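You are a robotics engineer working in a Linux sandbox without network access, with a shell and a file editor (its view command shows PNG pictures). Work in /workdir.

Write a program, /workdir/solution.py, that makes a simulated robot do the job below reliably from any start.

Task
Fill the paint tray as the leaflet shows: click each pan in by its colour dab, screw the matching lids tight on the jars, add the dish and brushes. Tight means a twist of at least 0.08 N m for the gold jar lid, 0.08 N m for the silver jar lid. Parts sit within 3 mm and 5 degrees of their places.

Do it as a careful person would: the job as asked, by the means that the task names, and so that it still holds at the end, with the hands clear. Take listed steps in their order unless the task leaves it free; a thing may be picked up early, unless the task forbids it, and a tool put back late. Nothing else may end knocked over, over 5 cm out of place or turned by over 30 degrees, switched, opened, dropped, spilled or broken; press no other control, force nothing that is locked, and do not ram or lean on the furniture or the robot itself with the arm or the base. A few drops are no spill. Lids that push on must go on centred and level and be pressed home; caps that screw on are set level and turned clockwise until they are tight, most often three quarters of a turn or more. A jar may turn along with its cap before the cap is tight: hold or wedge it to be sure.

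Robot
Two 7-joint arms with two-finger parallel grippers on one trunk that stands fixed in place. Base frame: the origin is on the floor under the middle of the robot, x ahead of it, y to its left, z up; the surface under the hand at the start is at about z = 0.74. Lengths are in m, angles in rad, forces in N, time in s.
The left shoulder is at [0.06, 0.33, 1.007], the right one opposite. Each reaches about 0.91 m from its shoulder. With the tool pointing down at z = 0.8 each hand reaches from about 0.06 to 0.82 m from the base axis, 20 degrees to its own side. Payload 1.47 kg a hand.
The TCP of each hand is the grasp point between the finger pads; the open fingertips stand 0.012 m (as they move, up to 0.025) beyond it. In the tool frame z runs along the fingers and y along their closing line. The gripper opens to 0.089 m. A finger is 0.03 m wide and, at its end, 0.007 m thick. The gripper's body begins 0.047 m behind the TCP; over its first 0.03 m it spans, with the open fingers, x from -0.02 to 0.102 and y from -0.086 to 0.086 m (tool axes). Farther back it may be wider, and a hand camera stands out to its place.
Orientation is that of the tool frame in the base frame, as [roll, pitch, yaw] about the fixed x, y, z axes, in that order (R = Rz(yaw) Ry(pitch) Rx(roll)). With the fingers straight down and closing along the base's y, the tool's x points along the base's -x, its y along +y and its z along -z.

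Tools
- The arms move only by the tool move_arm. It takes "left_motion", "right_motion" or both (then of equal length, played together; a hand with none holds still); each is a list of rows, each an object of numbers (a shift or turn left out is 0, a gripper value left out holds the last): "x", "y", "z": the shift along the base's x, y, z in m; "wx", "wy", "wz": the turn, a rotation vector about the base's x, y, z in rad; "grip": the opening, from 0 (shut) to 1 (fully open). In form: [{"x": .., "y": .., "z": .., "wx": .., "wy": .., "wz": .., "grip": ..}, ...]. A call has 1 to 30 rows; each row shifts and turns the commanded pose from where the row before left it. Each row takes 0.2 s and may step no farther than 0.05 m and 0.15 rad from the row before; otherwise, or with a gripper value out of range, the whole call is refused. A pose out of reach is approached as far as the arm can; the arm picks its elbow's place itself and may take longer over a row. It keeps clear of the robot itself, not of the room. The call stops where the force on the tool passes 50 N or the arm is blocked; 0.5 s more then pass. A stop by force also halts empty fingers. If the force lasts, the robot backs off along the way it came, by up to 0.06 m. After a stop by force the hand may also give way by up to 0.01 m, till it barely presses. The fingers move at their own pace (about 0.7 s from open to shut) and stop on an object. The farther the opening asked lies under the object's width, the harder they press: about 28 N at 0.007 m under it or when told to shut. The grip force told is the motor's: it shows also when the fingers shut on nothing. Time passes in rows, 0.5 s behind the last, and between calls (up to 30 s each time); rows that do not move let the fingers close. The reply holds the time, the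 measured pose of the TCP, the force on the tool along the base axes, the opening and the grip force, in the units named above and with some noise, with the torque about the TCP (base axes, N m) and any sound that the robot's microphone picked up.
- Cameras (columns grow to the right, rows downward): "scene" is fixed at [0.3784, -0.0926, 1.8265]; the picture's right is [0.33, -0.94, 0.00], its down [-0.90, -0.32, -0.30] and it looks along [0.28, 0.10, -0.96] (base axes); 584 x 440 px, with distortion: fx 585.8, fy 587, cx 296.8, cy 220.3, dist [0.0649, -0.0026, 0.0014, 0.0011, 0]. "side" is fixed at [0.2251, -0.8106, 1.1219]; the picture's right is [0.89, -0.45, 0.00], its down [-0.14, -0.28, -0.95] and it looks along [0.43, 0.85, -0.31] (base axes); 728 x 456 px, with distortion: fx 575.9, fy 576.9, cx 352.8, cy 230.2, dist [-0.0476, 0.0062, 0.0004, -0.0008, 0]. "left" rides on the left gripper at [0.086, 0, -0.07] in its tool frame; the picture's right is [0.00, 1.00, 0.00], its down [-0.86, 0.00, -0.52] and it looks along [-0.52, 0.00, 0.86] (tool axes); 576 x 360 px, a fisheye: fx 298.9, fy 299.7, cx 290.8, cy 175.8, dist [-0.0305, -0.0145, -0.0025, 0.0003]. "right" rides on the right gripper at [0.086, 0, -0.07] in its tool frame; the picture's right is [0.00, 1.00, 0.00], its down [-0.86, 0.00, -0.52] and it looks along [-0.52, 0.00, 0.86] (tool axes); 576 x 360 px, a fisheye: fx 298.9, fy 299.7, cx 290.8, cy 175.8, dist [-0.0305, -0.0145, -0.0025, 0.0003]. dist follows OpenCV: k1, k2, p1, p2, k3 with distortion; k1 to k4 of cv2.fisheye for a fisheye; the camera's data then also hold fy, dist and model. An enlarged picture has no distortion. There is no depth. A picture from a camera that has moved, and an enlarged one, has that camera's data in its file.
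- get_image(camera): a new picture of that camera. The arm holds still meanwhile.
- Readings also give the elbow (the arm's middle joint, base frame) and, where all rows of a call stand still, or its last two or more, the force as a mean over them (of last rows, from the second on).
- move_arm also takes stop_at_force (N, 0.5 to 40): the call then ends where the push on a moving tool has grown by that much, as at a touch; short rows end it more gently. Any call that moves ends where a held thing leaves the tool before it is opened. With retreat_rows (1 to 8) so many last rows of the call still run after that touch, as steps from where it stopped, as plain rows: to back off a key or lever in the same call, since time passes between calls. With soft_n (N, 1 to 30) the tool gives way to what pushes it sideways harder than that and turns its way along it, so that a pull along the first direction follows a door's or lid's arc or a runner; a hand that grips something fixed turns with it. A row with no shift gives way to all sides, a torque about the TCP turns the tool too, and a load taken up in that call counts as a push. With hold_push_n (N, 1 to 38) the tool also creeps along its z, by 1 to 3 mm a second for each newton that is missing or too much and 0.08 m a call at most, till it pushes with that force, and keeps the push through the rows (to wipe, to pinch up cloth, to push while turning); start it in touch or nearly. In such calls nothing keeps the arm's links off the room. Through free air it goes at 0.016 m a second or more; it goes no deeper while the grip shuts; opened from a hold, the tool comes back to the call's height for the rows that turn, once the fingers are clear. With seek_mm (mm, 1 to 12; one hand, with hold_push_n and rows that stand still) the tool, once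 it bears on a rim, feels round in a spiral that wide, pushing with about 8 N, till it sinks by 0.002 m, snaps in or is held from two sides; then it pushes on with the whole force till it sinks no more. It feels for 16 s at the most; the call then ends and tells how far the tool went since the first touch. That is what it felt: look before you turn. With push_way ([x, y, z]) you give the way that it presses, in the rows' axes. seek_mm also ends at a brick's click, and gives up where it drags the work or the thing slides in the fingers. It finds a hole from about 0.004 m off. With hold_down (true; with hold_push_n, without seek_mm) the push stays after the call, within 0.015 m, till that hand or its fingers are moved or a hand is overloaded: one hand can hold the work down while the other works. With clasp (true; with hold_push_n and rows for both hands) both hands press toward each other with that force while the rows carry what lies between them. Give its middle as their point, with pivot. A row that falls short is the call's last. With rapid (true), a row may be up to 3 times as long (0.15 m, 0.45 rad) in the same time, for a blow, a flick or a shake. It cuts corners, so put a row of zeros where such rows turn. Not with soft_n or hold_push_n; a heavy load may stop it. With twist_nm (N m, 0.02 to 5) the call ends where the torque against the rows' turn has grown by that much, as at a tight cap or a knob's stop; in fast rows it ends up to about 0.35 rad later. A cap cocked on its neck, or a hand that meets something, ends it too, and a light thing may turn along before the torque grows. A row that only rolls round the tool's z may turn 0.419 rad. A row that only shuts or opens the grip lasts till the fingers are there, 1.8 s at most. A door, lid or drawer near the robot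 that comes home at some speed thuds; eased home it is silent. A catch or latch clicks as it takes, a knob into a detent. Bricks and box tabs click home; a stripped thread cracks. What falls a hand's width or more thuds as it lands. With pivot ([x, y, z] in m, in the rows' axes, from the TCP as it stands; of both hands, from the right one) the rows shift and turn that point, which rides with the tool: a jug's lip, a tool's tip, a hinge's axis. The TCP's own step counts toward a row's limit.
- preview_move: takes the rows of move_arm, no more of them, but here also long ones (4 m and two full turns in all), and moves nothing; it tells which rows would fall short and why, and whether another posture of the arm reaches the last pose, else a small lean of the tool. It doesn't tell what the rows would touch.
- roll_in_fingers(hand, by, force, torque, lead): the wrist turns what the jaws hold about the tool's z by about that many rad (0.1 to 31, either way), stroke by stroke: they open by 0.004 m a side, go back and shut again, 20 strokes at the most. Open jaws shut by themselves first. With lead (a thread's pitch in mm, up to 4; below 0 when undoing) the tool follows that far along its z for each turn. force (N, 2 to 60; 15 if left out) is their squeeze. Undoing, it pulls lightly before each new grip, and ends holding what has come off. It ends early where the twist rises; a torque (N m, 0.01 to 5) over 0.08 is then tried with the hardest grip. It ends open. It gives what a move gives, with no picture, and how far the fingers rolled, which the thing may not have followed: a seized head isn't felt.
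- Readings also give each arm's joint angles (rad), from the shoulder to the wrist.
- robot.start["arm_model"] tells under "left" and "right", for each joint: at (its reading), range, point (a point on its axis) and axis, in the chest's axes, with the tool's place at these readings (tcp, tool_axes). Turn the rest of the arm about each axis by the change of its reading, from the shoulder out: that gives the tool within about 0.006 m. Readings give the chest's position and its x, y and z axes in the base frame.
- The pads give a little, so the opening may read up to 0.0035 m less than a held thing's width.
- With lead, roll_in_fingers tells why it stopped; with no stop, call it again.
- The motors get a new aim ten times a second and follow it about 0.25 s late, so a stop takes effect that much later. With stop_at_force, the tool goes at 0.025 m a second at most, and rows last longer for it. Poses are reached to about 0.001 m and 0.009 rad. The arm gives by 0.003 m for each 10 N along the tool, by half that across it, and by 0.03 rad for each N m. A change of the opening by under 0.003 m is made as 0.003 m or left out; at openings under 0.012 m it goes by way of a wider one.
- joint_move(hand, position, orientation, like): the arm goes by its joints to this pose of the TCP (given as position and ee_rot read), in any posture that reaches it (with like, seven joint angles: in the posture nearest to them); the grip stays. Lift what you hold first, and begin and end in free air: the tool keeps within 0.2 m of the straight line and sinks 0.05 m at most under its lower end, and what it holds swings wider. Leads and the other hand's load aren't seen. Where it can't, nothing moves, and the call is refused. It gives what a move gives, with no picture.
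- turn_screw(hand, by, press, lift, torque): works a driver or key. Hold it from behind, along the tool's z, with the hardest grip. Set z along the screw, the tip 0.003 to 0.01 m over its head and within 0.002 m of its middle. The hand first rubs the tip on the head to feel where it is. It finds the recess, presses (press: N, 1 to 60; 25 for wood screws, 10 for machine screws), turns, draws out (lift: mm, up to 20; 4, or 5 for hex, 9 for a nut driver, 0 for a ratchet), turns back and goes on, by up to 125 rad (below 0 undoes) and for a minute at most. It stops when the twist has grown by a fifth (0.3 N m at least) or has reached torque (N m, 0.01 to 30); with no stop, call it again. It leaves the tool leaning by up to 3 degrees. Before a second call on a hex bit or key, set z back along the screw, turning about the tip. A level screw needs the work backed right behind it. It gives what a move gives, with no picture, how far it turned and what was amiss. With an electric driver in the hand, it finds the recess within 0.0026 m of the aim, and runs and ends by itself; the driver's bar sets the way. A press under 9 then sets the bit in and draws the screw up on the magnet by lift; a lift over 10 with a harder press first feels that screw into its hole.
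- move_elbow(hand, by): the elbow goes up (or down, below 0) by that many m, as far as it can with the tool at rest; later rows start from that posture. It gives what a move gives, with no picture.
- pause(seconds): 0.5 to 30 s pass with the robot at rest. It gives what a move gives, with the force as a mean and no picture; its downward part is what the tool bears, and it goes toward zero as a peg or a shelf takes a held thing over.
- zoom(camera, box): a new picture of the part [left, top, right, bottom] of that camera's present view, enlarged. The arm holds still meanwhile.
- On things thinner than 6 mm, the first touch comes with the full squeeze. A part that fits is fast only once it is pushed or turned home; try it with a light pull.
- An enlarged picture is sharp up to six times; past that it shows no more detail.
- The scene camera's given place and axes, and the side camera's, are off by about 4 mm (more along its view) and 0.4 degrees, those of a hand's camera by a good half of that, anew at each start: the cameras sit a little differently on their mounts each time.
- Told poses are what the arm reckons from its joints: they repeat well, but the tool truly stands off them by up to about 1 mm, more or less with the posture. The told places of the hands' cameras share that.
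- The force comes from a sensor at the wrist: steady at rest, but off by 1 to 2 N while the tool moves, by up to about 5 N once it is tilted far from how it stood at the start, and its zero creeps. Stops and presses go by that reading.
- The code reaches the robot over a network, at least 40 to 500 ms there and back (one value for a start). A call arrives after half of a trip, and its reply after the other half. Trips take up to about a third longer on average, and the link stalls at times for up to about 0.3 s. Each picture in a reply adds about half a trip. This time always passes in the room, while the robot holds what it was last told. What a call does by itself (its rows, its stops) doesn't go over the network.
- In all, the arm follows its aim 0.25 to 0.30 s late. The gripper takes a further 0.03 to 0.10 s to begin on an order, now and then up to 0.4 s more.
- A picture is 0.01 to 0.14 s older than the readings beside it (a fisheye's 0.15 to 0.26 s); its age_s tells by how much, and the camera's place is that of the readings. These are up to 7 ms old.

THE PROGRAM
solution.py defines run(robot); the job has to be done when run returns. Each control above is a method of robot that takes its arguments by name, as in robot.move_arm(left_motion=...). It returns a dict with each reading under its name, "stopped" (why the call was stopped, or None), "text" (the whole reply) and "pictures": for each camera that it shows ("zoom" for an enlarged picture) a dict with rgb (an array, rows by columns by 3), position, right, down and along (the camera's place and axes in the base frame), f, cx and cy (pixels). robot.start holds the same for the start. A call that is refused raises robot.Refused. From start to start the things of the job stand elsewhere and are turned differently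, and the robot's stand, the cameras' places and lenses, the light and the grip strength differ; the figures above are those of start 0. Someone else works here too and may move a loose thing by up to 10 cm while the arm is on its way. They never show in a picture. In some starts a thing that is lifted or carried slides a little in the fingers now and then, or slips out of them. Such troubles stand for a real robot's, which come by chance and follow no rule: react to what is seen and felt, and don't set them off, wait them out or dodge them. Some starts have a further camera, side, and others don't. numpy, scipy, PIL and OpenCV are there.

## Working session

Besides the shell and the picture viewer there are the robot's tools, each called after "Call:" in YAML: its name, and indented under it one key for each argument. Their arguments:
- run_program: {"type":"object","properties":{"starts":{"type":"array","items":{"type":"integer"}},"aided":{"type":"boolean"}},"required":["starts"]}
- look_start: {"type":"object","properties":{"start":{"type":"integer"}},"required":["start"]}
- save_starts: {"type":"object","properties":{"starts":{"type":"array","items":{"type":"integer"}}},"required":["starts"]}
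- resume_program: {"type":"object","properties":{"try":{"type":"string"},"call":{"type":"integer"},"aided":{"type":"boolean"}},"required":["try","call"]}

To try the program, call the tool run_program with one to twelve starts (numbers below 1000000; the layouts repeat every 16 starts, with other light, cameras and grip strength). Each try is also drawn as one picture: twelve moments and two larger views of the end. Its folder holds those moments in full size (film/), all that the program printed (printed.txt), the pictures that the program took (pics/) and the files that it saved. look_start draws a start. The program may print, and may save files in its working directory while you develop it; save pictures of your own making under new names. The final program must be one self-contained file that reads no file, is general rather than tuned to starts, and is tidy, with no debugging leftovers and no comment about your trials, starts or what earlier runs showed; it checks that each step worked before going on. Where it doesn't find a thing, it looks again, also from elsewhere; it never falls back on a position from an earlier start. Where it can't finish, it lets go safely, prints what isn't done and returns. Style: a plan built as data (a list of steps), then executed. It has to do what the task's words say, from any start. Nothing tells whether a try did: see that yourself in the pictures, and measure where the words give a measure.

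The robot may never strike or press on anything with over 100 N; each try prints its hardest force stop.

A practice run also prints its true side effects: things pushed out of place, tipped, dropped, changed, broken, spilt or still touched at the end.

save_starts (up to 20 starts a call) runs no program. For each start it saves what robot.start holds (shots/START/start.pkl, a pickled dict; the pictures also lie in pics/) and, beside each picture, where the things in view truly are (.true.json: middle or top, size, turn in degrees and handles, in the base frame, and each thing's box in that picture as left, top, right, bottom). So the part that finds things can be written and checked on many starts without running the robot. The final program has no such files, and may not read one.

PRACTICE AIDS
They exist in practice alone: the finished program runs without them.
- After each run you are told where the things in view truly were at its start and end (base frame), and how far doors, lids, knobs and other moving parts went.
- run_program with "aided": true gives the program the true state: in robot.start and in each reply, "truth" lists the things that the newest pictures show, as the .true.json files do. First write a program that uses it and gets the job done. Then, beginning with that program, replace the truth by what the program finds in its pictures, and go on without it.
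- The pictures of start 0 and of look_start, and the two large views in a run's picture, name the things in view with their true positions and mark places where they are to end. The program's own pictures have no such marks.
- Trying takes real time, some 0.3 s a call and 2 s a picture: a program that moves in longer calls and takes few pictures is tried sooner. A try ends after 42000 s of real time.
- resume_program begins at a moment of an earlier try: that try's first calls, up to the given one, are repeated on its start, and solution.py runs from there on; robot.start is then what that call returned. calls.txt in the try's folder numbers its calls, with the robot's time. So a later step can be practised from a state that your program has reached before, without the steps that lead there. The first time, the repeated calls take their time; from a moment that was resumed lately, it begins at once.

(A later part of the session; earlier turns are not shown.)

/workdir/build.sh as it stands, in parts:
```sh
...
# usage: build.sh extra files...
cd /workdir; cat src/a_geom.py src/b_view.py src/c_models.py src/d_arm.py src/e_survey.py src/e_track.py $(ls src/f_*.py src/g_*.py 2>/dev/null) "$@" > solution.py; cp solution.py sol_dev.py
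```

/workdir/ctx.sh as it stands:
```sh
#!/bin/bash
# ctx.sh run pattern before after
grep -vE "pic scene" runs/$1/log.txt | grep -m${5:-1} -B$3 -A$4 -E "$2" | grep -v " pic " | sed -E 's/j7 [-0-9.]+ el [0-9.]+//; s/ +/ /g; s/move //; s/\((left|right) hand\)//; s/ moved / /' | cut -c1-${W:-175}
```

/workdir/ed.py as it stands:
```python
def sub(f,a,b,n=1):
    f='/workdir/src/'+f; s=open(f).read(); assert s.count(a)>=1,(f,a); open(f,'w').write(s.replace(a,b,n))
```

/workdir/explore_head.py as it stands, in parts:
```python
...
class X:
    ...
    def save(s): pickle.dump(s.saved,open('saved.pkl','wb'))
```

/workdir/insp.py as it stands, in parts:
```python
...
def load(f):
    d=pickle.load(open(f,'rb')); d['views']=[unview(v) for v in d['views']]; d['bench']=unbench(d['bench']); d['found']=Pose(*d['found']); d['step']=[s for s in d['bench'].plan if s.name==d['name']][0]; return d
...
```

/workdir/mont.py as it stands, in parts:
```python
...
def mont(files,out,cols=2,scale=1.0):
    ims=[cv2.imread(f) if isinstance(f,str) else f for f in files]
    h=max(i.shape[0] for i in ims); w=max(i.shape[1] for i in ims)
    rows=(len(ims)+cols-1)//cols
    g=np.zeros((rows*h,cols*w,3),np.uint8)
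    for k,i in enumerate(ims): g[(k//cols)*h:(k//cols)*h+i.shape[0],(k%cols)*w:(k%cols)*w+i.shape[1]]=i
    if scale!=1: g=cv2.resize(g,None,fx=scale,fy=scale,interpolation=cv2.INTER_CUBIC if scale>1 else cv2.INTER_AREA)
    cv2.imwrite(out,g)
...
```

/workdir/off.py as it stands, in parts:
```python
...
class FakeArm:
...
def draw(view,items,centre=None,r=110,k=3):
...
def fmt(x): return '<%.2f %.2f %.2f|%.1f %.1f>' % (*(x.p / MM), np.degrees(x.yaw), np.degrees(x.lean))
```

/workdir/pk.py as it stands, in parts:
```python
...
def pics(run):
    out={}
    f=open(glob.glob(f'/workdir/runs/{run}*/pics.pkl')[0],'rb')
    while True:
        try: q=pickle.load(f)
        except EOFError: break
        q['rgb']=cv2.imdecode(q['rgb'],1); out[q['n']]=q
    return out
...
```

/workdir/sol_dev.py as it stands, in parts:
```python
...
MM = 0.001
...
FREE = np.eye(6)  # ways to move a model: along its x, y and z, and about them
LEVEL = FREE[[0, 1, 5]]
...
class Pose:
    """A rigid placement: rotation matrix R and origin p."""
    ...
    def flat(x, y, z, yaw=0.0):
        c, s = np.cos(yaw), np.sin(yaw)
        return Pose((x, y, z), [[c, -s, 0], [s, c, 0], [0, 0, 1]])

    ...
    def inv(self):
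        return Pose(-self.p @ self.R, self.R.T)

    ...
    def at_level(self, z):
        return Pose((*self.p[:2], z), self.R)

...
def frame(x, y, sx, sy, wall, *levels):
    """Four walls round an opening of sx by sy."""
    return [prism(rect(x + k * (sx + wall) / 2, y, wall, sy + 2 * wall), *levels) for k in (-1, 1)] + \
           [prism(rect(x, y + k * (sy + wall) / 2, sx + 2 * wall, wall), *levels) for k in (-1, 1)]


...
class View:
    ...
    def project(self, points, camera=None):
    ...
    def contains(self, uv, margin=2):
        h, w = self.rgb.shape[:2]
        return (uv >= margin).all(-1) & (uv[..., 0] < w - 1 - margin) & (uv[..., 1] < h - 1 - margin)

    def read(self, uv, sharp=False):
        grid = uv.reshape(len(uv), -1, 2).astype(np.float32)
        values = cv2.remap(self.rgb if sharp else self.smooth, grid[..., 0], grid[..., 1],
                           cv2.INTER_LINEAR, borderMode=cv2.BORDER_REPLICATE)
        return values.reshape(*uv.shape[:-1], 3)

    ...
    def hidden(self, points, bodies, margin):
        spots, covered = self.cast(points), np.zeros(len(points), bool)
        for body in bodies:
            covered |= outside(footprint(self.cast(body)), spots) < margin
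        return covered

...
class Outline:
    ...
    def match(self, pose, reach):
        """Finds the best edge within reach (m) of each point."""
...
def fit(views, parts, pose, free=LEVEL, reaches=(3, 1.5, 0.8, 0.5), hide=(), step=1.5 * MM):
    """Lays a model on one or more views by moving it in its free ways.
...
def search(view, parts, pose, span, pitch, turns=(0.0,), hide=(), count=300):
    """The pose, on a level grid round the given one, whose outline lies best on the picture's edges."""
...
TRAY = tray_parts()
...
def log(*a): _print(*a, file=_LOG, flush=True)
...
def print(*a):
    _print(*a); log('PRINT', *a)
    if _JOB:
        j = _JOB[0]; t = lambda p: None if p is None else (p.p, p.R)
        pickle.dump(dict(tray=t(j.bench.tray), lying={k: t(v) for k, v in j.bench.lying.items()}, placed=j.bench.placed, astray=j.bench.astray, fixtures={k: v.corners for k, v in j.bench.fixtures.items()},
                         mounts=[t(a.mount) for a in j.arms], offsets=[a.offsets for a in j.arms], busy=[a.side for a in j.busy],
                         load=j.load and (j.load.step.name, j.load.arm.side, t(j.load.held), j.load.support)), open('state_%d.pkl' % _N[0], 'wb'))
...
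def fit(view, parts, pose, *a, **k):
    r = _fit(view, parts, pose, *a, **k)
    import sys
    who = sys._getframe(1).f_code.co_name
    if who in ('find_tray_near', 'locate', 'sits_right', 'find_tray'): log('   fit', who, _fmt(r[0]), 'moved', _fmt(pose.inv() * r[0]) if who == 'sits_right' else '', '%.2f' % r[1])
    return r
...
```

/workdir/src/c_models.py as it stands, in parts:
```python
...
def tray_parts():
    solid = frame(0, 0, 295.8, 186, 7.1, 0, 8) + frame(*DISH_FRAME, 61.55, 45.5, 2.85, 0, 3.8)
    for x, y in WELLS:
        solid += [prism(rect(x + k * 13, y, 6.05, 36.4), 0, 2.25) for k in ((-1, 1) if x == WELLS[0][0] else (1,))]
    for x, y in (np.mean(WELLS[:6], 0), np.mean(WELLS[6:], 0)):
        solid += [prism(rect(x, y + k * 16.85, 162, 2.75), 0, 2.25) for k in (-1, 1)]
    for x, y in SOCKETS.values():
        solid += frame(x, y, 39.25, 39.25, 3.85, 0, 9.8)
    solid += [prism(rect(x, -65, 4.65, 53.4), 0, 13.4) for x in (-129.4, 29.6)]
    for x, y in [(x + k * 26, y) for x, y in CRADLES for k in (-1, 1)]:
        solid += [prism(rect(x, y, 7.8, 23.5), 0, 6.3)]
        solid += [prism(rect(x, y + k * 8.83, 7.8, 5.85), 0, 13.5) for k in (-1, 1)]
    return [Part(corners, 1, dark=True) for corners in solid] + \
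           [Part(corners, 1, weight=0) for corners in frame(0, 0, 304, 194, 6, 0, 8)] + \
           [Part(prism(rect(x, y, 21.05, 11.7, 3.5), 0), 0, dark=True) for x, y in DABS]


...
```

View /workdir/v/a.png

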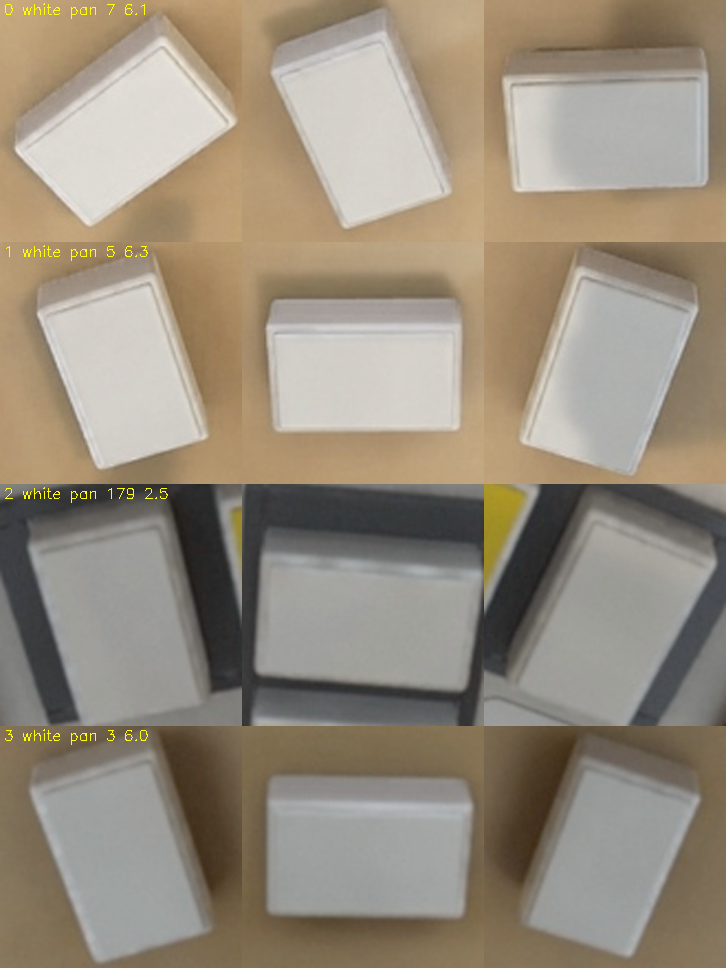

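```bash
cd /workdir; cat pk.py mont.py; cat > show.py <<'E'
from off import *
run=sys.argv[1]; ns=[int(a) for a in sys.argv[3:]]
P={q['n']:q for q in pics(run)}
ims=[cv2.resize(np.clip((np.asarray(P[n]['rgb'])[:,:,::-1]/255.)**0.7*255,0,255).astype(np.uint8),(400,400)) for n in ns]
mont(ims,'v/a.png',int(sys.argv[2]),1)
E
python3 show.py 030_start29 3 34 591 593; ./ctx.sh 030_start32 "cannot be brought" 22 6;  ./ctx.sh 030_start32 "did not arrive" 12 12
```

```text
import pickle,cv2,numpy as np,glob
def pics(run):
    out={}
    f=open(glob.glob(f'/workdir/runs/{run}*/pics.pkl')[0],'rb')
    while True:
        try: q=pickle.load(f)
        except EOFError: break
        q['rgb']=cv2.imdecode(q['rgb'],1); out[q['n']]=q
    return out
if __name__=='__main__':
    import sys; from mont import mont
    p=pics(sys.argv[1]); ns=[int(a) for a in sys.argv[4:]] or list(p)
    ims=[]
    for n in ns:
        im=np.ascontiguousarray(p[n]['rgb'][:,:,::-1]); cv2.putText(im,str(n),(5,25),0,0.9,(0,255,255),2); ims.append(im)
    mont(ims,'v/a.png',int(sys.argv[2]),float(sys.argv[3]))
import sys,cv2,numpy as np
def mont(files,out,cols=2,scale=1.0):
    ims=[cv2.imread(f) if isinstance(f,str) else f for f in files]
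    h=max(i.shape[0] for i in ims); w=max(i.shape[1] for i in ims)
    rows=(len(ims)+cols-1)//cols
    g=np.zeros((rows*h,cols*w,3),np.uint8)
    for k,i in enumerate(ims): g[(k//cols)*h:(k//cols)*h+i.shape[0],(k%cols)*w:(k%cols)*w+i.shape[1]]=i
    if scale!=1: g=cv2.resize(g,None,fx=scale,fy=scale,interpolation=cv2.INTER_CUBIC if scale>1 else cv2.INTER_AREA)
    cv2.imwrite(out,g)
if __name__=='__main__':
    mont(sys.argv[4:],sys.argv[1],int(sys.argv[2]),float(sys.argv[3]))
 fit find_tray_near <595.0 64.3 756.0|-13.9 0.0> 0.90
 fit sits_right <659.5 98.5 756.0|-13.7 0.0> <-0.6 0.7 0.0|0.2 0.0> 0.89
sits_right -> True 
PERFORM silver jar
RELAY silver jar
free_spot silver jar -> <570.0 -160.0 740.0|108.4 0.0> 
TAKE silver jar right grip<0.0 0.0 37.3|-90.0 180.0> w38 c0.0 rest
 c369 521.0 l n=18 [0.2198, 0.5196, 1.0749] [-0.501 0.003] F [-0.4, -0.1, 0.3] w 0.0461 0.1 
 c370 524.9 r n=16 [0.5625, -0.184, 0.8215] [-0.209 0.002] F [0.0, -0.1, 0.1] w 0.0499 0.1 
 fit locate <561.8 -184.2 740.0|78.5 0.0> 0.91
 c372 526.1 r n=2 [0.5624, -0.1839, 0.8217] [-0.199 0.002] F [-0.1, 0.1, 0.1] w 0.0499 0.0 
 c373 529.1 r n=12 stop_=4 [0.562, -0.1838, 0.7779] [-0.201 0.002] F [-0.1, -0.1, 0.3] w 0.0499 0.1 
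 c374 530.3 r n=1 [0.562, -0.1838, 0.778] [-0.199 0.002] F [-0.3, 0.0, 0.4] w 0.038 27.5 
fit_in_hand -> (<0.2 0.0 38.0|-90.0 180.0> 0.8165) 
SET_DOWN <570.0 -160.0 740.0|108.4 0.0>
 c376 532.5 r n=8 [0.5705, -0.1589, 0.8357] [0.318 0.004] F [0.0, -0.1, -0.6] w 0.038 28.1 
 c377 535.5 r n=12 stop_=4 [0.5701, -0.1597, 0.79] [0.326 0.005] F [0.2, 0.2, -0.3] w 0.038 27.8 
 c378 538.0 r n=10 stop_=3 [0.571, -0.1593, 0.7777] [0.326 0.003] F [-0.1, 0.2, 0.1] w 0.038 28.3 stop 10 : FORCE
 c379 539.0 r n=1 [0.571, -0.1593, 0.7777] [0.326 0.003] F [-0.1, 0.1, 0.0] w 0.0499 0.1 
 c380 540.4 r n=4 [0.5702, -0.1594, 0.8317] [0.326 0.004] F [0.0, 0.1, -0.1] w 0.0499 0.0 
PRINT silver jar: the silver jar cannot be brought to its place from where it is
RECOVER
 c381 541.7 r n=3 [0.5702, -0.1596, 0.8317] [0.326 0.003] F [0.1, 0.1, 0.1] w 0.0499 0.1 
 c382 542.7 r n=1 [0.5702, -0.1595, 0.8317] [0.326 0.003] F [0.3, 0.0, -0.1] w 0.058 0.1 
 c383 543.9 r n=3 [0.5698, -0.1594, 0.8618] [0.326 0.004] F [0.2, 0.1, -0.1] w 0.058 0.1 
PERFORM silver jar
SURVEY
TAKE dish right grip<0.0 0.0 31.3|0.0 180.0> w44 c0.0 rest
 c470 805.3 l n=21 [0.2187, 0.5201, 1.0739] [-0.501 0.006] F [-0.1, -0.1, 0.2] w 0.0661 0.1 
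 c471 809.1 r n=15 [0.6182, -0.3917, 0.8263] [1.171 0.002] F [0.1, 0.0, 0.2] w 0.056 0.1 
 fit locate <620.0 -392.9 740.0|66.9 0.0> 0.66
 c473 810.3 r n=2 [0.619, -0.3929, 0.8264] [1.171 0.003] F [0.1, 0.0, 0.4] w 0.056 0.0 
 c474 813.7 r n=14 stop_=4 [0.6195, -0.3931, 0.7715] [1.171 0.003] F [-0.1, 0.0, 0.4] w 0.056 0.0 
 c475 815.4 r n=1 [0.6195, -0.3931, 0.7717] [1.171 0.002] F [0.2, -0.2, 0.4] w 0.0441 27.8 
fit_in_hand -> (<0.4 0.0 31.7|-0.0 180.0> 0.7145) 
 c477 819.9 r n=19 [0.6766, -0.0263, 0.8328] [-0.142 0.005] F [0.2, 0.2, -0.5] w 0.0441 27.5 right hand out of reach, approached as far as the arm can: row 18 (row 18: joint 1
 c478 823.2 r n=14 [0.62, -0.3934, 0.8327] [1.171 0.007] F [0.4, 0.0, -0.3] w 0.0441 28.0 
PRINT dish: the right hand did not arrive (it fell short)
RECOVER
 c479 824.4 r n=3 [0.6208, -0.3933, 0.8335] [1.167 0.005] F [0.4, -0.2, -0.3] w 0.0441 28.5 
 c480 825.6 r n=3 [0.6207, -0.3925, 0.8531] [1.167 0.005] F [0.2, -0.1, -0.4] w 0.0441 28.1 
free_spot dish -> <630.0 -360.0 740.0|-3.0 0.0> 
SET_DOWN <630.0 -360.0 740.0|-3.0 0.0>
 c481 826.8 r n=3 [0.6208, -0.3923, 0.9344] [1.167 0.006] F [0.2, 0.2, -0.5] w 0.0441 27.4 
 c482 828.4 r n=5 [0.4792, -0.2644, 0.935] [1.169 0.003] F [0.4, -0.1, -0.1] w 0.0441 27.7 
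 c483 831.4 join r n=0 posit=[0.48, -0.264, 0.9348000000000001] orien=[3.141592653589793, 0.0, 0.0] like=[0.0, 0.0, 0.0, 2.0, 0.0, 1.1, 0.0] [0.48, -0.2644, 0.9341] [0. 0.003]
 c484 834.0 r n=10 [0.6303, -0.3597, 0.8328] [-0.049 0.005] F [0.3, -0.1, -0.1] w 0.0441 27.5 
 c485 837.2 r n=13 stop_=4 [0.6301, -0.3597, 0.7838] [-0.051 0.005] F [0.6, -0.2, -0.1] w 0.0441 27.3 
 c486 839.8 r n=10 stop_=3 [0.63, -0.3598, 0.7705] [-0.049 0.005] F [0.3, 0.1, 0.8] w 0.0441 28.3 stop 10 : FORCE
 c487 840.7 r n=1 [0.63, -0.3598, 0.7705] [-0.051 0.004] F [0.4, 0.2, 0.6] w 0.056 0.1 Traceback (most recent call last):
  File "/workdir/show.py", line 3, in <module>
    P={q['n']:q for q in pics(run)}
       ~^^^^^
TypeError: 'int' object is not subscriptable
```

```bash
cd /workdir; sed -i 's/^P=.*/P=pics(run)/' show.py; python3 show.py 030_start29 3 34 591 593; grep -E "c477 " runs/030_start32/log.txt | cut -c1-400; ./ctx.sh 030_start32 "cannot be brought" 0 16 | tail -12; ./ctx.sh 030_start31 "cannot be brought" 16 6; ./ctx.sh 030_start20 "cannot be brought" 6 1
```

```text
  c477 819.9 move r n=19  [0.6766, -0.0263, 0.8328] [-0.142  0.005] F [0.2, 0.2, -0.5] w 0.0441 27.5 j7 1.0 el 1.05 right hand out of reach, approached as far as the arm can: row 18 (row 18: joint 1 at its end (1 is at the shoulder); short by 0.028 m and 0.105 rad)
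 c382 542.7 r n=1 [0.5702, -0.1595, 0.8317] [0.326 0.003] F [0.3, 0.0, -0.1] w 0.058 0.1 
 c383 543.9 r n=3 [0.5698, -0.1594, 0.8618] [0.326 0.004] F [0.2, 0.1, -0.1] w 0.058 0.1 
PERFORM silver jar
SURVEY
 c384 547.6 r n=16 [0.2197, -0.5204, 1.0754] [0.499 0. ] F [0.2, 0.2, -0.1] w 0.058 0.1 
 fit find_tray <591.5 69.1 756.0|-13.7 0.0> 0.91
 c393 555.3 l n=17 [0.5463, 0.0904, 0.9048] [-0.45 0.003] F [-0.5, -0.1, 0.1] w 0.0887 0.1 
 fit find_tray_near <594.6 64.2 755.5|-13.8 0.0> 0.81
 fit find_tray_near <594.8 64.1 756.0|-13.8 0.0> 0.79
TAKE silver jar left grip<0.0 0.0 37.3|-90.0 180.0> w38 c0.0 rest
 c395 558.9 l n=9 [0.5707, -0.1596, 0.8226] [-1.225 0.005] F [-0.7, 0.2, 0.5] w 0.0499 0.1 
 fit locate <571.5 -159.9 740.0|18.7 0.0> 0.79
RELAY first brush
RIGHT first brush <689.1 -339.3 751.0|-90.7 0.0>
way_to_right first brush -> (right grip<4.0 -0.0 26.8|180.0 180.0> w10 c0.1 rest<-4.0 0.0 26.9|0.0 180.0>) 
free_spot first brush -> <590.0 -300.0 740.0|49.1 0.0> 
TAKE first brush right grip<4.0 -0.0 26.8|180.0 180.0> w10 c0.1 rest<-4.0 0.0 26.9|0.0 180.0>
 c604 1129.3 r n=18 [0.6898, -0.3433, 0.8254] [1.555 0.005] F [-0.7, 0.1, -0.5] w 0.0168 0.0 
 c605 1130.4 r n=2 [0.6898, -0.3429, 0.8255] [1.555 0.006] F [-0.7, 0.2, -0.3] w 0.0168 0.0 
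 c606 1133.5 r n=12 stop_=4 [0.6896, -0.3424, 0.7771] [1.555 0.003] F [-0.5, 0.3, 0.0] w 0.0168 0.0 
 c607 1134.8 r n=1 [0.6891, -0.3424, 0.7771] [1.557 0.003] F [-1.8, 0.1, 0.0] w 0.0096 27.7 
 c608 1136.4 r n=4 stop_=12 [0.6893, -0.3427, 0.7919] [1.555 0.003] F [-0.9, 0.0, -0.5] w 0.0096 27.9 
SET_DOWN <590.0 -300.0 740.0|49.1 0.0>
 c609 1139.1 r n=9 [0.5879, -0.3023, 0.8264] [0.857 0.008] F [-0.5, -0.3, -0.3] w 0.0096 27.1 
 c610 1142.2 r n=12 stop_=4 [0.588, -0.3025, 0.778] [0.857 0.006] F [-0.8, 0.1, -0.5] w 0.0096 28.1 
 c611 1144.8 r n=10 stop_=3 [0.5883, -0.3019, 0.766] [0.857 0.006] F [-0.8, -0.1, -0.2] w 0.0096 27.6 stop 9 : FORCE
 c612 1145.9 r n=1 [0.5883, -0.302, 0.7659] [0.857 0.006] F [-0.8, 0.0, -0.2] w 0.0216 0.1 
 c613 1147.2 r n=3 [0.588, -0.3025, 0.7965] [0.857 0.006] F [-0.6, 0.1, -0.5] w 0.0216 0.2 
PRINT first brush: the first brush cannot be brought to its place from where it is
RECOVER
 c614 1148.5 r n=3 [0.588, -0.3025, 0.7962] [0.857 0.006] F [-0.7, 0.1, -0.5] w 0.0216 0.1 
 c615 1149.7 r n=1 [0.588, -0.3025, 0.7962] [0.857 0.006] F [-0.6, -0.1, -0.6] w 0.0296 0.0 
 c616 1151.0 r n=3 [0.5881, -0.3021, 0.8263] [0.857 0.006] F [-0.8, -0.1, -0.3] w 0.0296 0.1 
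PERFORM first brush
SURVEY
SET_DOWN <550.0 -180.0 740.0|17.0 0.0>
 c494 962.1 r n=13 [0.5499, -0.1795, 0.8289] [0.295 0.004] F [0.3, -0.4, 0.8] w 0.0363 27.3 
 c495 965.5 r n=13 stop_=4 [0.5504, -0.1797, 0.7793] [0.298 0.004] F [0.2, -0.2, 0.9] w 0.0363 27.9 
 c496 968.0 r n=10 stop_=3 [0.5508, -0.1796, 0.768] [0.298 0.004] F [0.2, -0.5, 1.2] w 0.0363 28.0 stop 8 : FORCE
 c497 969.2 r n=1 [0.5508, -0.1796, 0.768] [0.298 0.004] F [0.2, -0.3, 1.0] w 0.0483 0.1 
 c498 970.6 r n=3 [0.5502, -0.1796, 0.8012] [0.298 0.004] F [0.1, -0.5, 1.1] w 0.0483 0.0 
PRINT silver lid: the silver lid cannot be brought to its place from where it is
RECOVER
```

View /workdir/v/a.png

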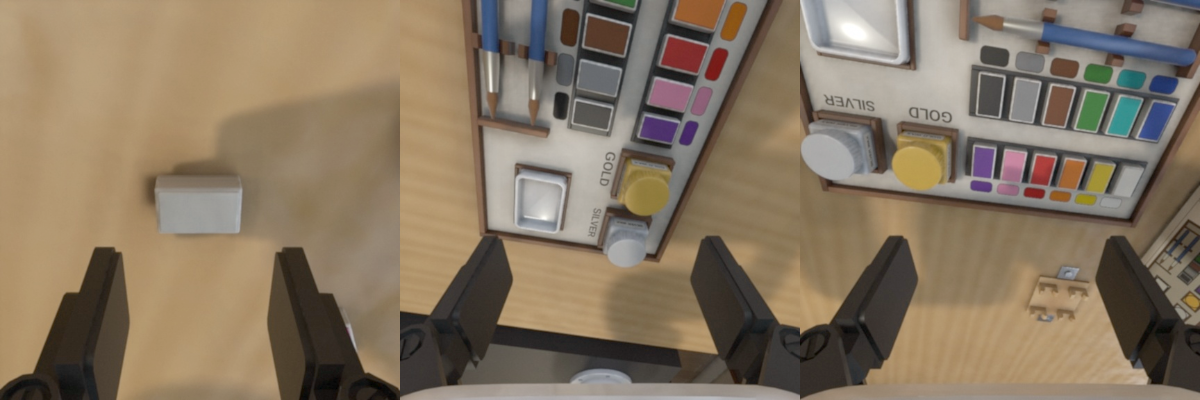

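```bash
cd /workdir; W=150 ./ctx.sh 030_start31 "not in sight" 14 16; python3 - <<'E'
import pickle,glob,numpy as np
for f in sorted(glob.glob('/workdir/runs/030_start31/state_*.pkl'),key=lambda s:int(s.split('_')[-1][:-4])):
    d=pickle.load(open(f,'rb')); print(f[-13:],{k:(np.round(v[0][:2],3).tolist()) for k,v in d['lying'].items() if 'pan' not in k or 'black' in k},list(d['astray']),len(d['placed']))
E
```

```text
RECOVER
 c402 640.7 l n=3 [0.5794, -0.0106, 0.8099] [-0.124 0.003] F [0.0, -0.2, 0.2] w 0.03 27.7 
 c403 642.0 l n=3 [0.5795, -0.0108, 0.8302] [-0.124 0.003] F [0.3, -0.1, 0.1] w 0.03 27.8 
free_spot black pan -> <550.0 -160.0 740.0|135.0 0.0> 
SET_DOWN <550.0 -160.0 740.0|135.0 0.0>
 c404 644.4 l n=8 [0.552, -0.162, 0.8092] [-0.78 0.005] F [0.3, -0.1, 0.2] w 0.03 28.4 
 c405 646.7 l n=8 stop_=4 [0.5525, -0.1621, 0.7815] [-0.787 0.003] F [0.2, -0.2, 0.0] w 0.03 27.7 
 c406 649.1 l n=10 stop_=3 [0.5531, -0.1624, 0.7708] [-0.787 0.003] F [0.1, -0.3, 0.7] w 0.03 27.8 stop 8 : FORCE
 c407 650.2 l n=1 [0.5526, -0.1615, 0.7709] [-0.787 0.003] F [0.1, 0.1, 0.4] w 0.042 0.0 
 c408 651.5 l n=3 [0.5519, -0.1618, 0.8022] [-0.787 0.003] F [0.2, -0.1, 0.5] w 0.042 0.0 
PERFORM black pan
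SURVEY
 c409 657.2 l n=24 [0.2195, 0.5203, 1.0741] [-0.497 0.005] F [0.3, -0.1, 0.2] w 0.042 0.2 
 fit find_tray <558.4 -10.6 756.0|-6.7 0.0> 0.45
PRINT the tray is not in sight
 c417 664.8 l n=14 [0.5898, 0.2471, 1.122] [0.006 0.45 ] F [0.0, -0.2, 0.2] w 0.0888 0.1 
 fit find_tray <569.7 -2.9 756.0|-6.9 0.0> 0.67
 c423 672.1 l n=14 [0.2195, 0.5201, 1.0744] [-0.498 0.002] F [0.1, -0.2, 0.0] w 0.0888 0.0 
 c424 677.6 r n=18 [0.5265, -0.0307, 0.9048] [0.574 0.002] F [-0.7, 0.2, -0.3] w 0.0888 0.1 
 fit find_tray_near <569.2 -3.1 756.2|-7.0 0.0> 0.83
 fit find_tray_near <569.2 -3.1 756.0|-7.0 0.0> 0.83
TAKE black pan left grip<-3.0 0.0 29.0|180.0 180.0> w30 c0.0 rest
 c426 683.7 r n=18 [0.2197, -0.5192, 1.0741] [0.501 0.007] F [-0.4, 0.5, -0.2] w 0.0888 0.2 
 c427 689.8 l n=23 [0.5519, -0.1604, 0.8052] [-0.799 0.002] F [0.1, -0.3, 0.4] w 0.0424 0.1 
/state_51.pkl {'black pan': [0.508, 0.192], 'gold jar': [0.518, -0.331], 'silver jar': [0.518, -0.261], 'gold lid': [0.633, -0.21], 'silver lid': [0.611, -0.365], 'dish': [0.399, -0.467], 'first brush': [0.69, -0.346], 'second brush': [0.733, -0.346]} [] 0
/state_73.pkl {'black pan': [0.508, 0.192], 'gold jar': [0.518, -0.331], 'silver jar': [0.518, -0.261], 'gold lid': [0.634, -0.21], 'silver lid': [0.611, -0.365], 'dish': [0.4, -0.467], 'first brush': [0.69, -0.346], 'second brush': [0.733, -0.346]} [] 0
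state_125.pkl {'black pan': [0.508, 0.192], 'gold jar': [0.518, -0.331], 'silver jar': [0.517, -0.261], 'gold lid': [0.633, -0.209], 'silver lid': [0.611, -0.364], 'dish': [0.399, -0.467], 'first brush': [0.69, -0.345], 'second brush': [0.732, -0.345]} [] 1
state_401.pkl {'gold jar': [0.518, -0.331], 'silver jar': [0.517, -0.261], 'gold lid': [0.633, -0.209], 'silver lid': [0.611, -0.364], 'dish': [0.399, -0.467], 'first brush': [0.69, -0.346], 'second brush': [0.732, -0.345]} [] 11
state_416.pkl {'gold jar': [0.518, -0.331], 'silver jar': [0.517, -0.261], 'gold lid': [0.633, -0.209], 'silver lid': [0.611, -0.364], 'dish': [0.399, -0.467], 'first brush': [0.69, -0.346], 'second brush': [0.732, -0.345], 'black pan': [0.551, -0.16]} [] 11
state_484.pkl {'gold lid': [0.632, -0.206], 'silver lid': [0.611, -0.359], 'dish': [0.403, -0.459], 'first brush': [0.689, -0.34], 'second brush': [0.731, -0.339]} [] 13
state_495.pkl {'gold lid': [0.632, -0.206], 'silver lid': [0.611, -0.359], 'dish': [0.403, -0.459], 'first brush': [0.689, -0.34], 'second brush': [0.731, -0.339]} ['silver jar'] 13
state_613.pkl {'second brush': [0.731, -0.34]} ['first brush'] 17
state_624.pkl {'second brush': [0.731, -0.34]} ['first brush'] 17
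state_665.pkl {} ['second brush'] 18
state_676.pkl {} ['second brush'] 18
state_722.pkl {} [] 19
```

```bash
cd /workdir; W=140 ./ctx.sh 030_start35 "did not get hold" 52 0 | grep -vE "^ c[0-9]+ .* n=[0-9]+ \[0.2[12]" | cut -c1-120
```

```text
 c10 19.9 l n=21 [0.5727, -0.0965, 0.9245] [-0.698 0.004] F [0.1, -0.2, 0.2] w 0.0888 0.1 
 fit find_tray_near <630.2 -151.1 760.2|11.7 0.0> 0.90
 fit find_tray_near <629.7 -150.5 756.0|12.0 0.0> 0.39
 c12 24.8 l n=18 [0.5528, -0.1304, 0.8494] [1.449 0.004] F [0.3, 0.1, 0.1] w 0.0888 0.0 
 fit find_tray_near <630.1 -146.2 759.9|11.6 0.0> 0.86
 fit find_tray_near <630.2 -147.7 756.0|11.8 0.0> 0.34
 c14 28.8 l n=13 [0.5513, -0.1274, 0.8744] [0.049 0.001] F [0.0, 0.0, 0.1] w 0.0888 0.0 
 fit find_tray_near <631.3 -149.6 759.7|11.5 0.0> 0.90
 fit find_tray_near <630.4 -149.8 756.0|11.7 0.0> 0.33
 c16 32.9 l n=14 [0.5946, -0.0757, 0.849] [-1.45e+00 1.00e-03] F [-0.4, 0.0, 0.0] w 0.0888 0.1 
 fit find_tray_near <627.8 -151.1 758.9|11.6 0.0> 0.91
 fit find_tray_near <627.8 -150.5 756.0|11.4 0.0> 0.35
 c18 36.5 l n=12 [0.5979, -0.0773, 0.8652] [-2.851e+00 2.000e-03] F [0.1, 0.3, 0.2] w 0.0888 0.1 
 fit find_tray_near <626.4 -148.3 759.2|11.8 0.0> 0.92
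 fit find_tray_near <627.1 -148.4 756.0|11.9 0.0> 0.43
mount left <-0.5 0.1 4.2|-0.1 0.2> tray <628.8 -148.6 756.0|11.6 0.0>
 c21 47.5 r n=16 [0.5813, -0.1633, 0.9239] [0.314 0.007] F [0.2, -0.4, 0.0] w 0.0888 0.0 
 fit find_tray_near <630.4 -149.7 757.9|11.6 0.0> 0.90
 fit find_tray_near <629.9 -149.6 756.0|11.7 0.0> 0.67
 c23 52.4 r n=18 [0.6709, -0.1793, 0.8481] [2.44 0.004] F [0.0, -0.6, -0.2] w 0.0888 0.1 
 fit find_tray_near <629.3 -147.2 758.1|11.6 0.0> 0.97
 fit find_tray_near <629.4 -147.5 756.0|11.6 0.0> 0.46
 c25 56.2 r n=12 [0.6078, -0.1953, 0.8746] [1.045 0.002] F [-0.2, -0.5, -0.1] w 0.0888 0.0 
 fit find_tray_near <630.6 -148.7 757.9|11.6 0.0> 0.92
 fit find_tray_near <629.9 -149.0 756.0|11.5 0.0> 0.51
 c27 60.2 r n=14 [0.5866, -0.1267, 0.8493] [-0.433 0.006] F [-0.1, 0.1, -0.5] w 0.0888 0.1 
 fit find_tray_near <629.4 -150.1 757.5|11.7 0.0> 0.92
 fit find_tray_near <628.7 -149.8 756.0|11.8 0.0> 0.61
 c29 63.9 r n=12 [0.6462, -0.1021, 0.8639] [-1.827 0.003] F [0.1, -0.6, -0.1] w 0.0888 0.0 
 fit find_tray_near <628.0 -149.0 757.7|11.5 0.0> 0.94
 fit find_tray_near <627.6 -148.5 756.0|11.5 0.0> 0.58
mount right <-1.3 -0.2 2.0|0.0 0.0> tray <629.2 -148.7 756.0|11.6 0.0>
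SLIDE_TRAY
tray_shift -> [-0.02 -0.01 0. ] 
 c32 76.7 l n=22 [0.4763, -0.1569, 0.8258] [-1.372 0.004] F [-0.2, -0.2, 0.1] w 0.0164 0.1 
 fit find_tray_near <628.6 -150.4 760.1|11.6 0.0> 0.97
 fit find_tray_near <629.3 -149.3 756.0|11.4 0.0> 0.24
 c34 78.1 l n=2 [0.4765, -0.1582, 0.8265] [-1.37 0.004] F [0.0, 0.1, -0.2] w 0.0164 0.0 
 c35 81.2 l n=11 stop_=4 [0.4763, -0.1579, 0.7863] [-1.372 0.004] F [-0.4, -0.1, 1.0] w 0.0164 0.0 stop 11 : FORCE
PRINT white pan: the fingers did not get hold of the tray's wall
```

```bash
cd /workdir; cat > wall.py <<'E'
from off import *
import re
inner=[p for p in TRAY[4:] if p.weight>0]
rows=[]
for run in ('030_start35','030_start24','030_start23','030_start34','030_start29'):
    P=pics(run); log=open(glob.glob('runs/%s/log.txt'%run)[0]).read().split('\n') if (glob:=__import__('glob')) else 0
    items=[]
    for i,l in enumerate(log):
        m=re.match(r'\s+c(\d+) pic (left|right)',l)
        if m and i+2<len(log) and 'find_tray_near' in log[i+2]:
            g=re.search(r'<([-\d.]+) ([-\d.]+) ([-\d.]+)\|([-\d.]+)',log[i+2]); items.append((int(m[1]),Pose.flat(float(g[1])*MM,float(g[2])*MM,.756,np.radians(float(g[4])))))
    for n,tray in items[10:34]:
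        q=P[n]
        if q['cam'] not in q['mounts']: continue
        v=FakeArm(q).view
        t,s=fit(v,inner,tray,FREE[[0,1,2,5]],(2,1,0.6))
        if s<0.7: continue
        eye=t.inv()(v.camera.p)
        for k,(ax,sg,half,other) in enumerate(((0,-1,147.9,93),(0,1,147.9,93),(1,-1,93,147.9),(1,1,93,147.9))):
            for c in np.arange(-other+15,other-15,20):
                p=np.zeros((9,3)); p[:,ax]=sg*half*MM; p[:,1-ax]=(c+np.linspace(-8,8,9))*MM
                if not v.contains(v.project(t(p)),25).all() or v.hidden(t(p),v.blind,4*MM).any(): continue
                d=np.arange(-6,3.01,0.1)*MM; e=np.zeros(3); e[ax]=sg
                pr=np.median(v.read(v.project(t(p[:,None]+d[:,None]*e)),True),0).mean(1)
                g=-np.gradient(np.log(ndimage.gaussian_filter1d(pr,2)+10)); j=g.argmax()
                slope=(eye[ax]*sg-half*MM)/eye[2]
                if g[j]>0.03 and 0<j<len(d)-1: rows.append((k,slope,d[j]/MM))
rows=np.array(rows); np.save('v/wall.npy',rows)
for k in range(4):
    r=rows[rows[:,0]==k]
    print(k,len(r),[(round(a,1),round(float(np.median(r[(r[:,1]>=a-0.1)&(r[:,1]<a+0.1),2])),2)) for a in np.arange(-1.2,1.3,0.2) if ((r[:,1]>=a-0.1)&(r[:,1]<a+0.1)).sum()>3])
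E
time python3 wall.py 2>&1 | sed 's/np.float64//g'
```

```text
0 265 [((-1.2), 0.3), ((-1.0), 0.3), ((-0.8), 0.4), ((-0.0), -0.0), ((0.2), -0.5), ((0.4), -1.6)]
1 84 [((-1.0), 0.55), ((-0.8), 1.1)]
2 285 [((-1.2), 0.5), ((-1.0), 0.7), ((-0.6), 0.1), ((-0.4), 0.5), ((-0.0), -0.25)]
3 425 [((-1.2), 0.45), ((-0.8), 0.2), ((-0.4), 0.2), ((-0.0), -0.1)]
real	0m11.007s
user	0m10.892s
sys	0m0.237s
```

```bash
cd /workdir; python3 - <<'E'
from ed import sub
sub('c_models.py','frame(0, 0, 295.8, 186, 7.1, 0, 8)','frame(0, 0, 296, 186.2, 7, 0, 5.6)')
sub('c_models.py','frame(0, 0, 304, 194, 6, 0, 8)','frame(0, 0, 304, 194, 6, 0, 5.6)')
E
cat > t9.py <<'E'
from off import *
P=pics('030_start35'); v=FakeArm(P[33]).view
t=Pose.flat(.6292,-.1487,.756,np.radians(11.6))
pose=search(v,TRAY,t,8*MM,MM)[0]; print(fmt(pose))
a,s=fit(v,TRAY,pose,FREE[[0,1,2,5]],(4,2.5,1.2,.6)); print(fmt(a),s)
b,s=fit(v,TRAY,a.at_level(.756),LEVEL,(2.5,1.2,.6)); print(fmt(b),s)
print(fmt(FakeArm(P[33]).pose),P[33]['state']['left_position'],P[33]['offsets'],P[33]['age_s'] if 'age_s' in P[33] else '')
cv2.imwrite('v/a.png',draw(v,[(TRAY,a,(0,255,0)),(TRAY,t,(0,0,255))],None,k=1.3))
E
python3 t9.py
```

```text
<629.20 -146.70 756.00|11.6 0.0>
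<628.66 -150.34 760.00|11.6 0.0> 0.9640198511166254
<629.18 -149.30 756.00|11.4 0.0> 0.24062877871825877
<476.15 -157.24 825.64|-78.6 179.8> [0.4763, -0.1569, 0.8258] {'left': array([ 0.00015555, -0.00032711, -0.00010026]), 'right': array([-5.63037341e-04,  3.05153623e-04,  7.06572736e-05])} 0.184
```

View /workdir/v/a.png

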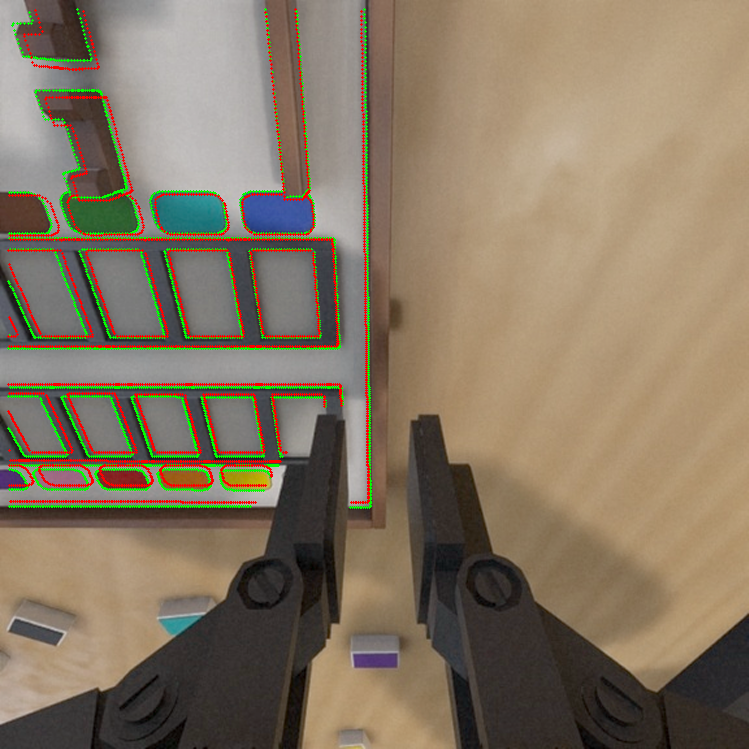

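```bash
cd /workdir; python3 - <<'E'
import re,glob,numpy as np
for run in ('030_start35','030_start29','030_start20'):
    log=open('runs/%s/log.txt'%run).read().split('\n'); out=[]; last=None
    for i,l in enumerate(log):
        m=re.match(r'\s+c(\d+) [\d.]+ move (l|r) .*?\[([-\d.]+), ([-\d.]+), ([-\d.]+)\]',l)
        if m: last=m
        if 'find_tray_near' in l and 'find_tray_near' not in log[i-1]:
            g=re.search(r'<([-\d.]+) ([-\d.]+) ([-\d.]+)\|([-\d.]+)',l); out.append('%s%s(%.2f,%.2f)%.1f'%(last[2],last[1],float(last[3]),float(last[4]),float(g[3])-756))
    print(run,' '.join(out[8:44]))
E
grep -m3 -A14 "SLIDE_TRAY" runs/030_start35/log.txt | tail -16 | cut -c1-130; ls runs/030_start35/film runs/030_start35/pics | head -30
```

```text
030_start35 r27(0.59,-0.13)1.5 r29(0.65,-0.10)1.7 l32(0.48,-0.16)4.1 r50(0.58,-0.16)0.0 r55(0.48,-0.16)0.3 r71(0.56,-0.17)0.4 l80(0.48,-0.14)0.6 l95(0.48,-0.14)0.2 r104(0.51,-0.13)-0.2 r121(0.56,-0.17)0.2 l130(0.51,-0.13)1.3 r146(0.56,-0.17)0.2 r179(0.56,-0.17)-0.2 l194(0.51,-0.13)0.2 l210(0.50,-0.13)0.4 l229(0.53,-0.12)0.3 l235(0.53,-0.12)0.4 r252(0.56,-0.17)-0.2 l261(0.53,-0.12)1.0 l276(0.53,-0.13)0.5 l284(0.56,-0.12)0.3 l299(0.55,-0.12)0.4 l307(0.58,-0.11)0.1 l323(0.58,-0.11)0.3 l331(0.61,-0.11)0.8 l347(0.60,-0.11)0.1 l355(0.49,-0.19)0.6 l371(0.49,-0.19)0.0 l379(0.52,-0.18)0.0 l395(0.51,-0.19)0.0 l403(0.54,-0.18)0.1 l418(0.54,-0.18)-0.2 r427(0.57,-0.17)-0.1 r444(0.56,-0.17)0.0 r452(0.57,-0.17)-0.4 r467(0.57,-0.17)-0.3
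030_start29 r29(0.54,-0.17)2.3 r31(0.60,-0.15)1.8 r51(0.54,-0.21)0.0 r80(0.54,-0.21)0.5 r107(0.71,-0.24)0.2 r123(0.71,-0.24)0.1 r144(0.68,-0.24)0.3 r159(0.68,-0.24)0.1 r180(0.65,-0.24)-0.1 r196(0.66,-0.24)-0.2 r207(0.63,-0.24)0.5 r222(0.63,-0.24)0.1 r243(0.60,-0.24)0.0 r259(0.61,-0.24)0.1 r267(0.58,-0.24)0.4 r282(0.58,-0.24)0.3 r303(0.71,-0.18)-0.5 r319(0.70,-0.18)0.1 r327(0.68,-0.19)0.0 r343(0.68,-0.19)0.2 r364(0.65,-0.19)-0.2 r379(0.65,-0.19)0.0 r400(0.62,-0.19)0.0 r416(0.63,-0.19)-0.1 r440(0.60,-0.19)0.3 r456(0.60,-0.19)0.3 r464(0.57,-0.19)0.2 r479(0.58,-0.19)0.2 r487(0.53,-0.25)0.8 r494(0.53,-0.25)0.5 r502(0.47,-0.25)0.3 r509(0.47,-0.25)0.5 r517(0.53,-0.25)0.5 r526(0.53,-0.25)0.8 r534(0.47,-0.25)0.3 r543(0.47,-0.25)0.1
030_start20 r27(0.53,0.01)-3.4 r29(0.58,0.04)-3.4 l38(0.46,0.04)-0.3 l54(0.46,0.04)-0.3 l62(0.49,0.04)-0.3 r79(0.54,-0.04)0.0 r87(0.49,0.04)-0.1 r103(0.48,0.04)-0.1 l123(0.51,0.04)-0.1 l138(0.51,0.04)-0.2 l146(0.54,0.04)-0.1 l161(0.54,0.04)-0.1 l180(0.56,0.04)0.0 r197(0.54,-0.03)-0.1 l206(0.56,0.04)-0.1 l222(0.56,0.04)-0.3 l230(0.59,0.04)0.2 l245(0.59,0.04)0.0 l253(0.46,-0.01)-0.1 l268(0.46,-0.01)0.0 l276(0.49,-0.01)-0.2 l292(0.48,-0.01)-0.1 l311(0.51,-0.01)0.1 l327(0.51,-0.01)-0.2 l335(0.54,-0.01)0.0 l351(0.54,-0.01)0.0 l359(0.57,-0.01)-0.3 r376(0.54,-0.04)0.1 l385(0.57,-0.01)0.2 l401(0.56,-0.01)0.0 l409(0.59,-0.01)0.2 l425(0.59,-0.01)0.2 r434(0.63,0.04)0.3 r441(0.63,0.05)0.1 l461(0.70,0.05)0.3 l468(0.70,0.05)0.1
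--
SLIDE_TRAY
tray_shift -> [-0.02 -0.01  0.  ] 
  c52 105.4 move r n=1  [0.5799, -0.1593, 0.9347] [0.319 0.006] F [0.1, -0.2, -0.3] w 0.0888 0.0 j7 0.3 el 1.25
  c53 107.7 move r n=4  [0.4802, -0.2641, 0.9354] [0.32  0.008] F [0.1, -0.1, -0.1] w 0.0888 0.2 j7 -0.4 el 1.29
  c54 111.0 join r n=0 posit=[0.48, -0.26408000000000004, 0.9348000000000001] orien=[3.141592653589793, 0.0, 0.0] like=[0.0, 0.0, 
  c55 116.1 move r n=15  [0.4763, -0.1588, 0.8273] [1.779 0.003] F [0.1, -0.3, 0.1] w 0.0168 0.1 j7 -1.4 el 1.29
  c56 pic right
   fit find_tray_near <628.6 -148.1 756.3|11.7 0.0> moved  0.88
   fit find_tray_near <628.8 -148.2 756.0|11.7 0.0> moved  0.88
  c57 117.5 move r n=2  [0.4749, -0.1589, 0.8259] [1.779 0.003] F [0.3, -0.4, 0.1] w 0.0168 0.0 j7 -1.4 el 1.29
  c58 120.3 move r n=11 stop_=4 [0.4751, -0.1588, 0.7839] [1.779 0.003] F [0.7, -0.3, 0.0] w 0.0168 0.1 j7 -1.3 el 1.28
  c59 121.5 move r n=1  [0.4757, -0.1591, 0.7839] [1.775 0.007] F [2.6, 0.2, 0.0] w 0.0056 27.4 j7 -1.3 el 1.28
  c60 123.5 move r n=7 stop_=25 [0.4541, -0.1687, 0.784] [1.782 0.005] F [3.7, 1.4, -0.2] w 0.006 28.5 j7 -1.3 el 1.29
  c61 124.5 move r n=1  [0.4532, -0.17, 0.7839] [1.774 0.004] F [-0.1, 0.1, 0.2] w 0.0168 0.1 j7 -1.3 el 1.29
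  c62 125.9 move r n=4  [0.4527, -0.1694, 0.8342] [1.774 0.006] F [0.0, -0.3, -0.2] w 0.0168 0.1 j7 -1.4 el 1.30
runs/030_start35/film:
00_0s.png
01_52s.png
02_104s.png
03_147s.png
04_225s.png
05_343s.png
06_537s.png
07_695s.png
08_820s.png
09_927s.png
10_1128s.png
11_1313s.png

runs/030_start35/pics:
000_left.json
000_left.png
000_right.json
000_right.png
000_scene.json
000_scene.png
000_side.json
000_side.png
005_scene.json
005_scene.png
006_zoom.json
006_zoom.png
007_zoom.json
007_zoom.png
008_zoom.json
```

```bash
cd /workdir; cat > t9.py <<'E'
from off import *
P=pics('030_start35')
for n in (11,19,33,81,96):
    q=P[n]; print(n,q['cam'],{k:np.round(v[0]/MM,1).tolist() for k,v in q['mounts'].items()},round(q['f'],1),q['rgb'].shape,q.get('age_s'),q['state']['left_joint angles'],q['state']['left_elbow'],q['state']['right_position'],q['state']['chest position'])
E
python3 t9.py; grep -E "c3[0-9] " runs/030_start35/log.txt | cut -c1-250
```

```text
11 left {} 337.2 (576, 576, 3) 0.19 [0.489, 0.791, 0.363, 1.056, -0.258, 1.339, 0.112] [0.266, 0.199, 1.178] [0.22, -0.5208, 1.0738] [0.0, -0.0001, 1.007]
19 left {} 273.7 (576, 576, 3) 0.208 [0.271, 0.939, 0.684, 1.098, -0.56, 1.278, -1.955] [0.3021, 0.2281, 1.1471] [0.2201, -0.5208, 1.0738] [0.0, -0.0001, 1.007]
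33 left {'left': [-0.5, 0.1, 4.2], 'right': [-1.3, -0.2, 2.0]} 337.2 (576, 576, 3) 0.184 [-1.639, -1.016, 2.131, 1.358, 0.864, 1.234, -0.939] [0.123, 0.07, 1.138] [0.2198, -0.5211, 1.0738] [0.0, -0.0001, 1.007]
81 left {'left': [-0.5, 0.1, 4.2], 'right': [-1.3, -0.2, 2.0]} 453.0 (576, 576, 3) 0.206 [0.688, 0.7, 0.195, 1.52, -0.154, 0.93, 1.147] [0.2299, 0.177, 1.1981] [0.2201, -0.5204, 1.0744] [0.0, -0.0001, 1.007]
96 left {'left': [-0.5, 0.1, 4.2], 'right': [-1.3, -0.2, 2.0]} 335.3 (576, 576, 3) 0.18 [0.698, 0.695, 0.188, 1.508, -0.152, 0.953, 1.141] [0.228, 0.176, 1.199] [0.2202, -0.5203, 1.0743] [0.0, -0.0001, 1.007]
  c30 pic right
  c31 70.9 move r n=28  [0.2196, -0.5214, 1.0738] [0.499 0.005] F [-0.2, -0.1, -0.1] w 0.0888 0.2 j7 -0.4 el 1.13
  c32 76.7 move l n=22  [0.4763, -0.1569, 0.8258] [-1.372  0.004] F [-0.2, -0.2, 0.1] w 0.0164 0.1 j7 -0.9 el 1.14
  c33 pic left
  c34 78.1 move l n=2  [0.4765, -0.1582, 0.8265] [-1.37   0.004] F [0.0, 0.1, -0.2] w 0.0164 0.0 j7 -0.9 el 1.14
  c35 81.2 move l n=11 stop_=4 [0.4763, -0.1579, 0.7863] [-1.372  0.004] F [-0.4, -0.1, 1.0] w 0.0164 0.0 j7 -1.0 el 1.12 stop 11 (left hand): FORCE
  c36 82.4 move l n=3  [0.4764, -0.1579, 0.7863] [-1.372  0.004] F [-0.2, -0.2, 0.6] w 0.0164 0.1 j7 -1.0 el 1.12
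  c37 83.4 move l n=1  [0.4764, -0.1578, 0.7863] [-1.372  0.004] F [0.0, 0.2, 0.1] w 0.0244 0.1 j7 -1.0 el 1.12
  c38 84.7 move l n=3  [0.4765, -0.1586, 0.8167] [-1.372  0.004] F [0.2, 0.1, -0.2] w 0.0244 0.0 j7 -0.9 el 1.13
  c39 86.7 move l n=3  [0.4769, -0.1576, 0.9331] [-1.37   0.004] F [0.0, 0.1, 0.3] w 0.0244 0.1 j7 -0.9 el 1.17
```

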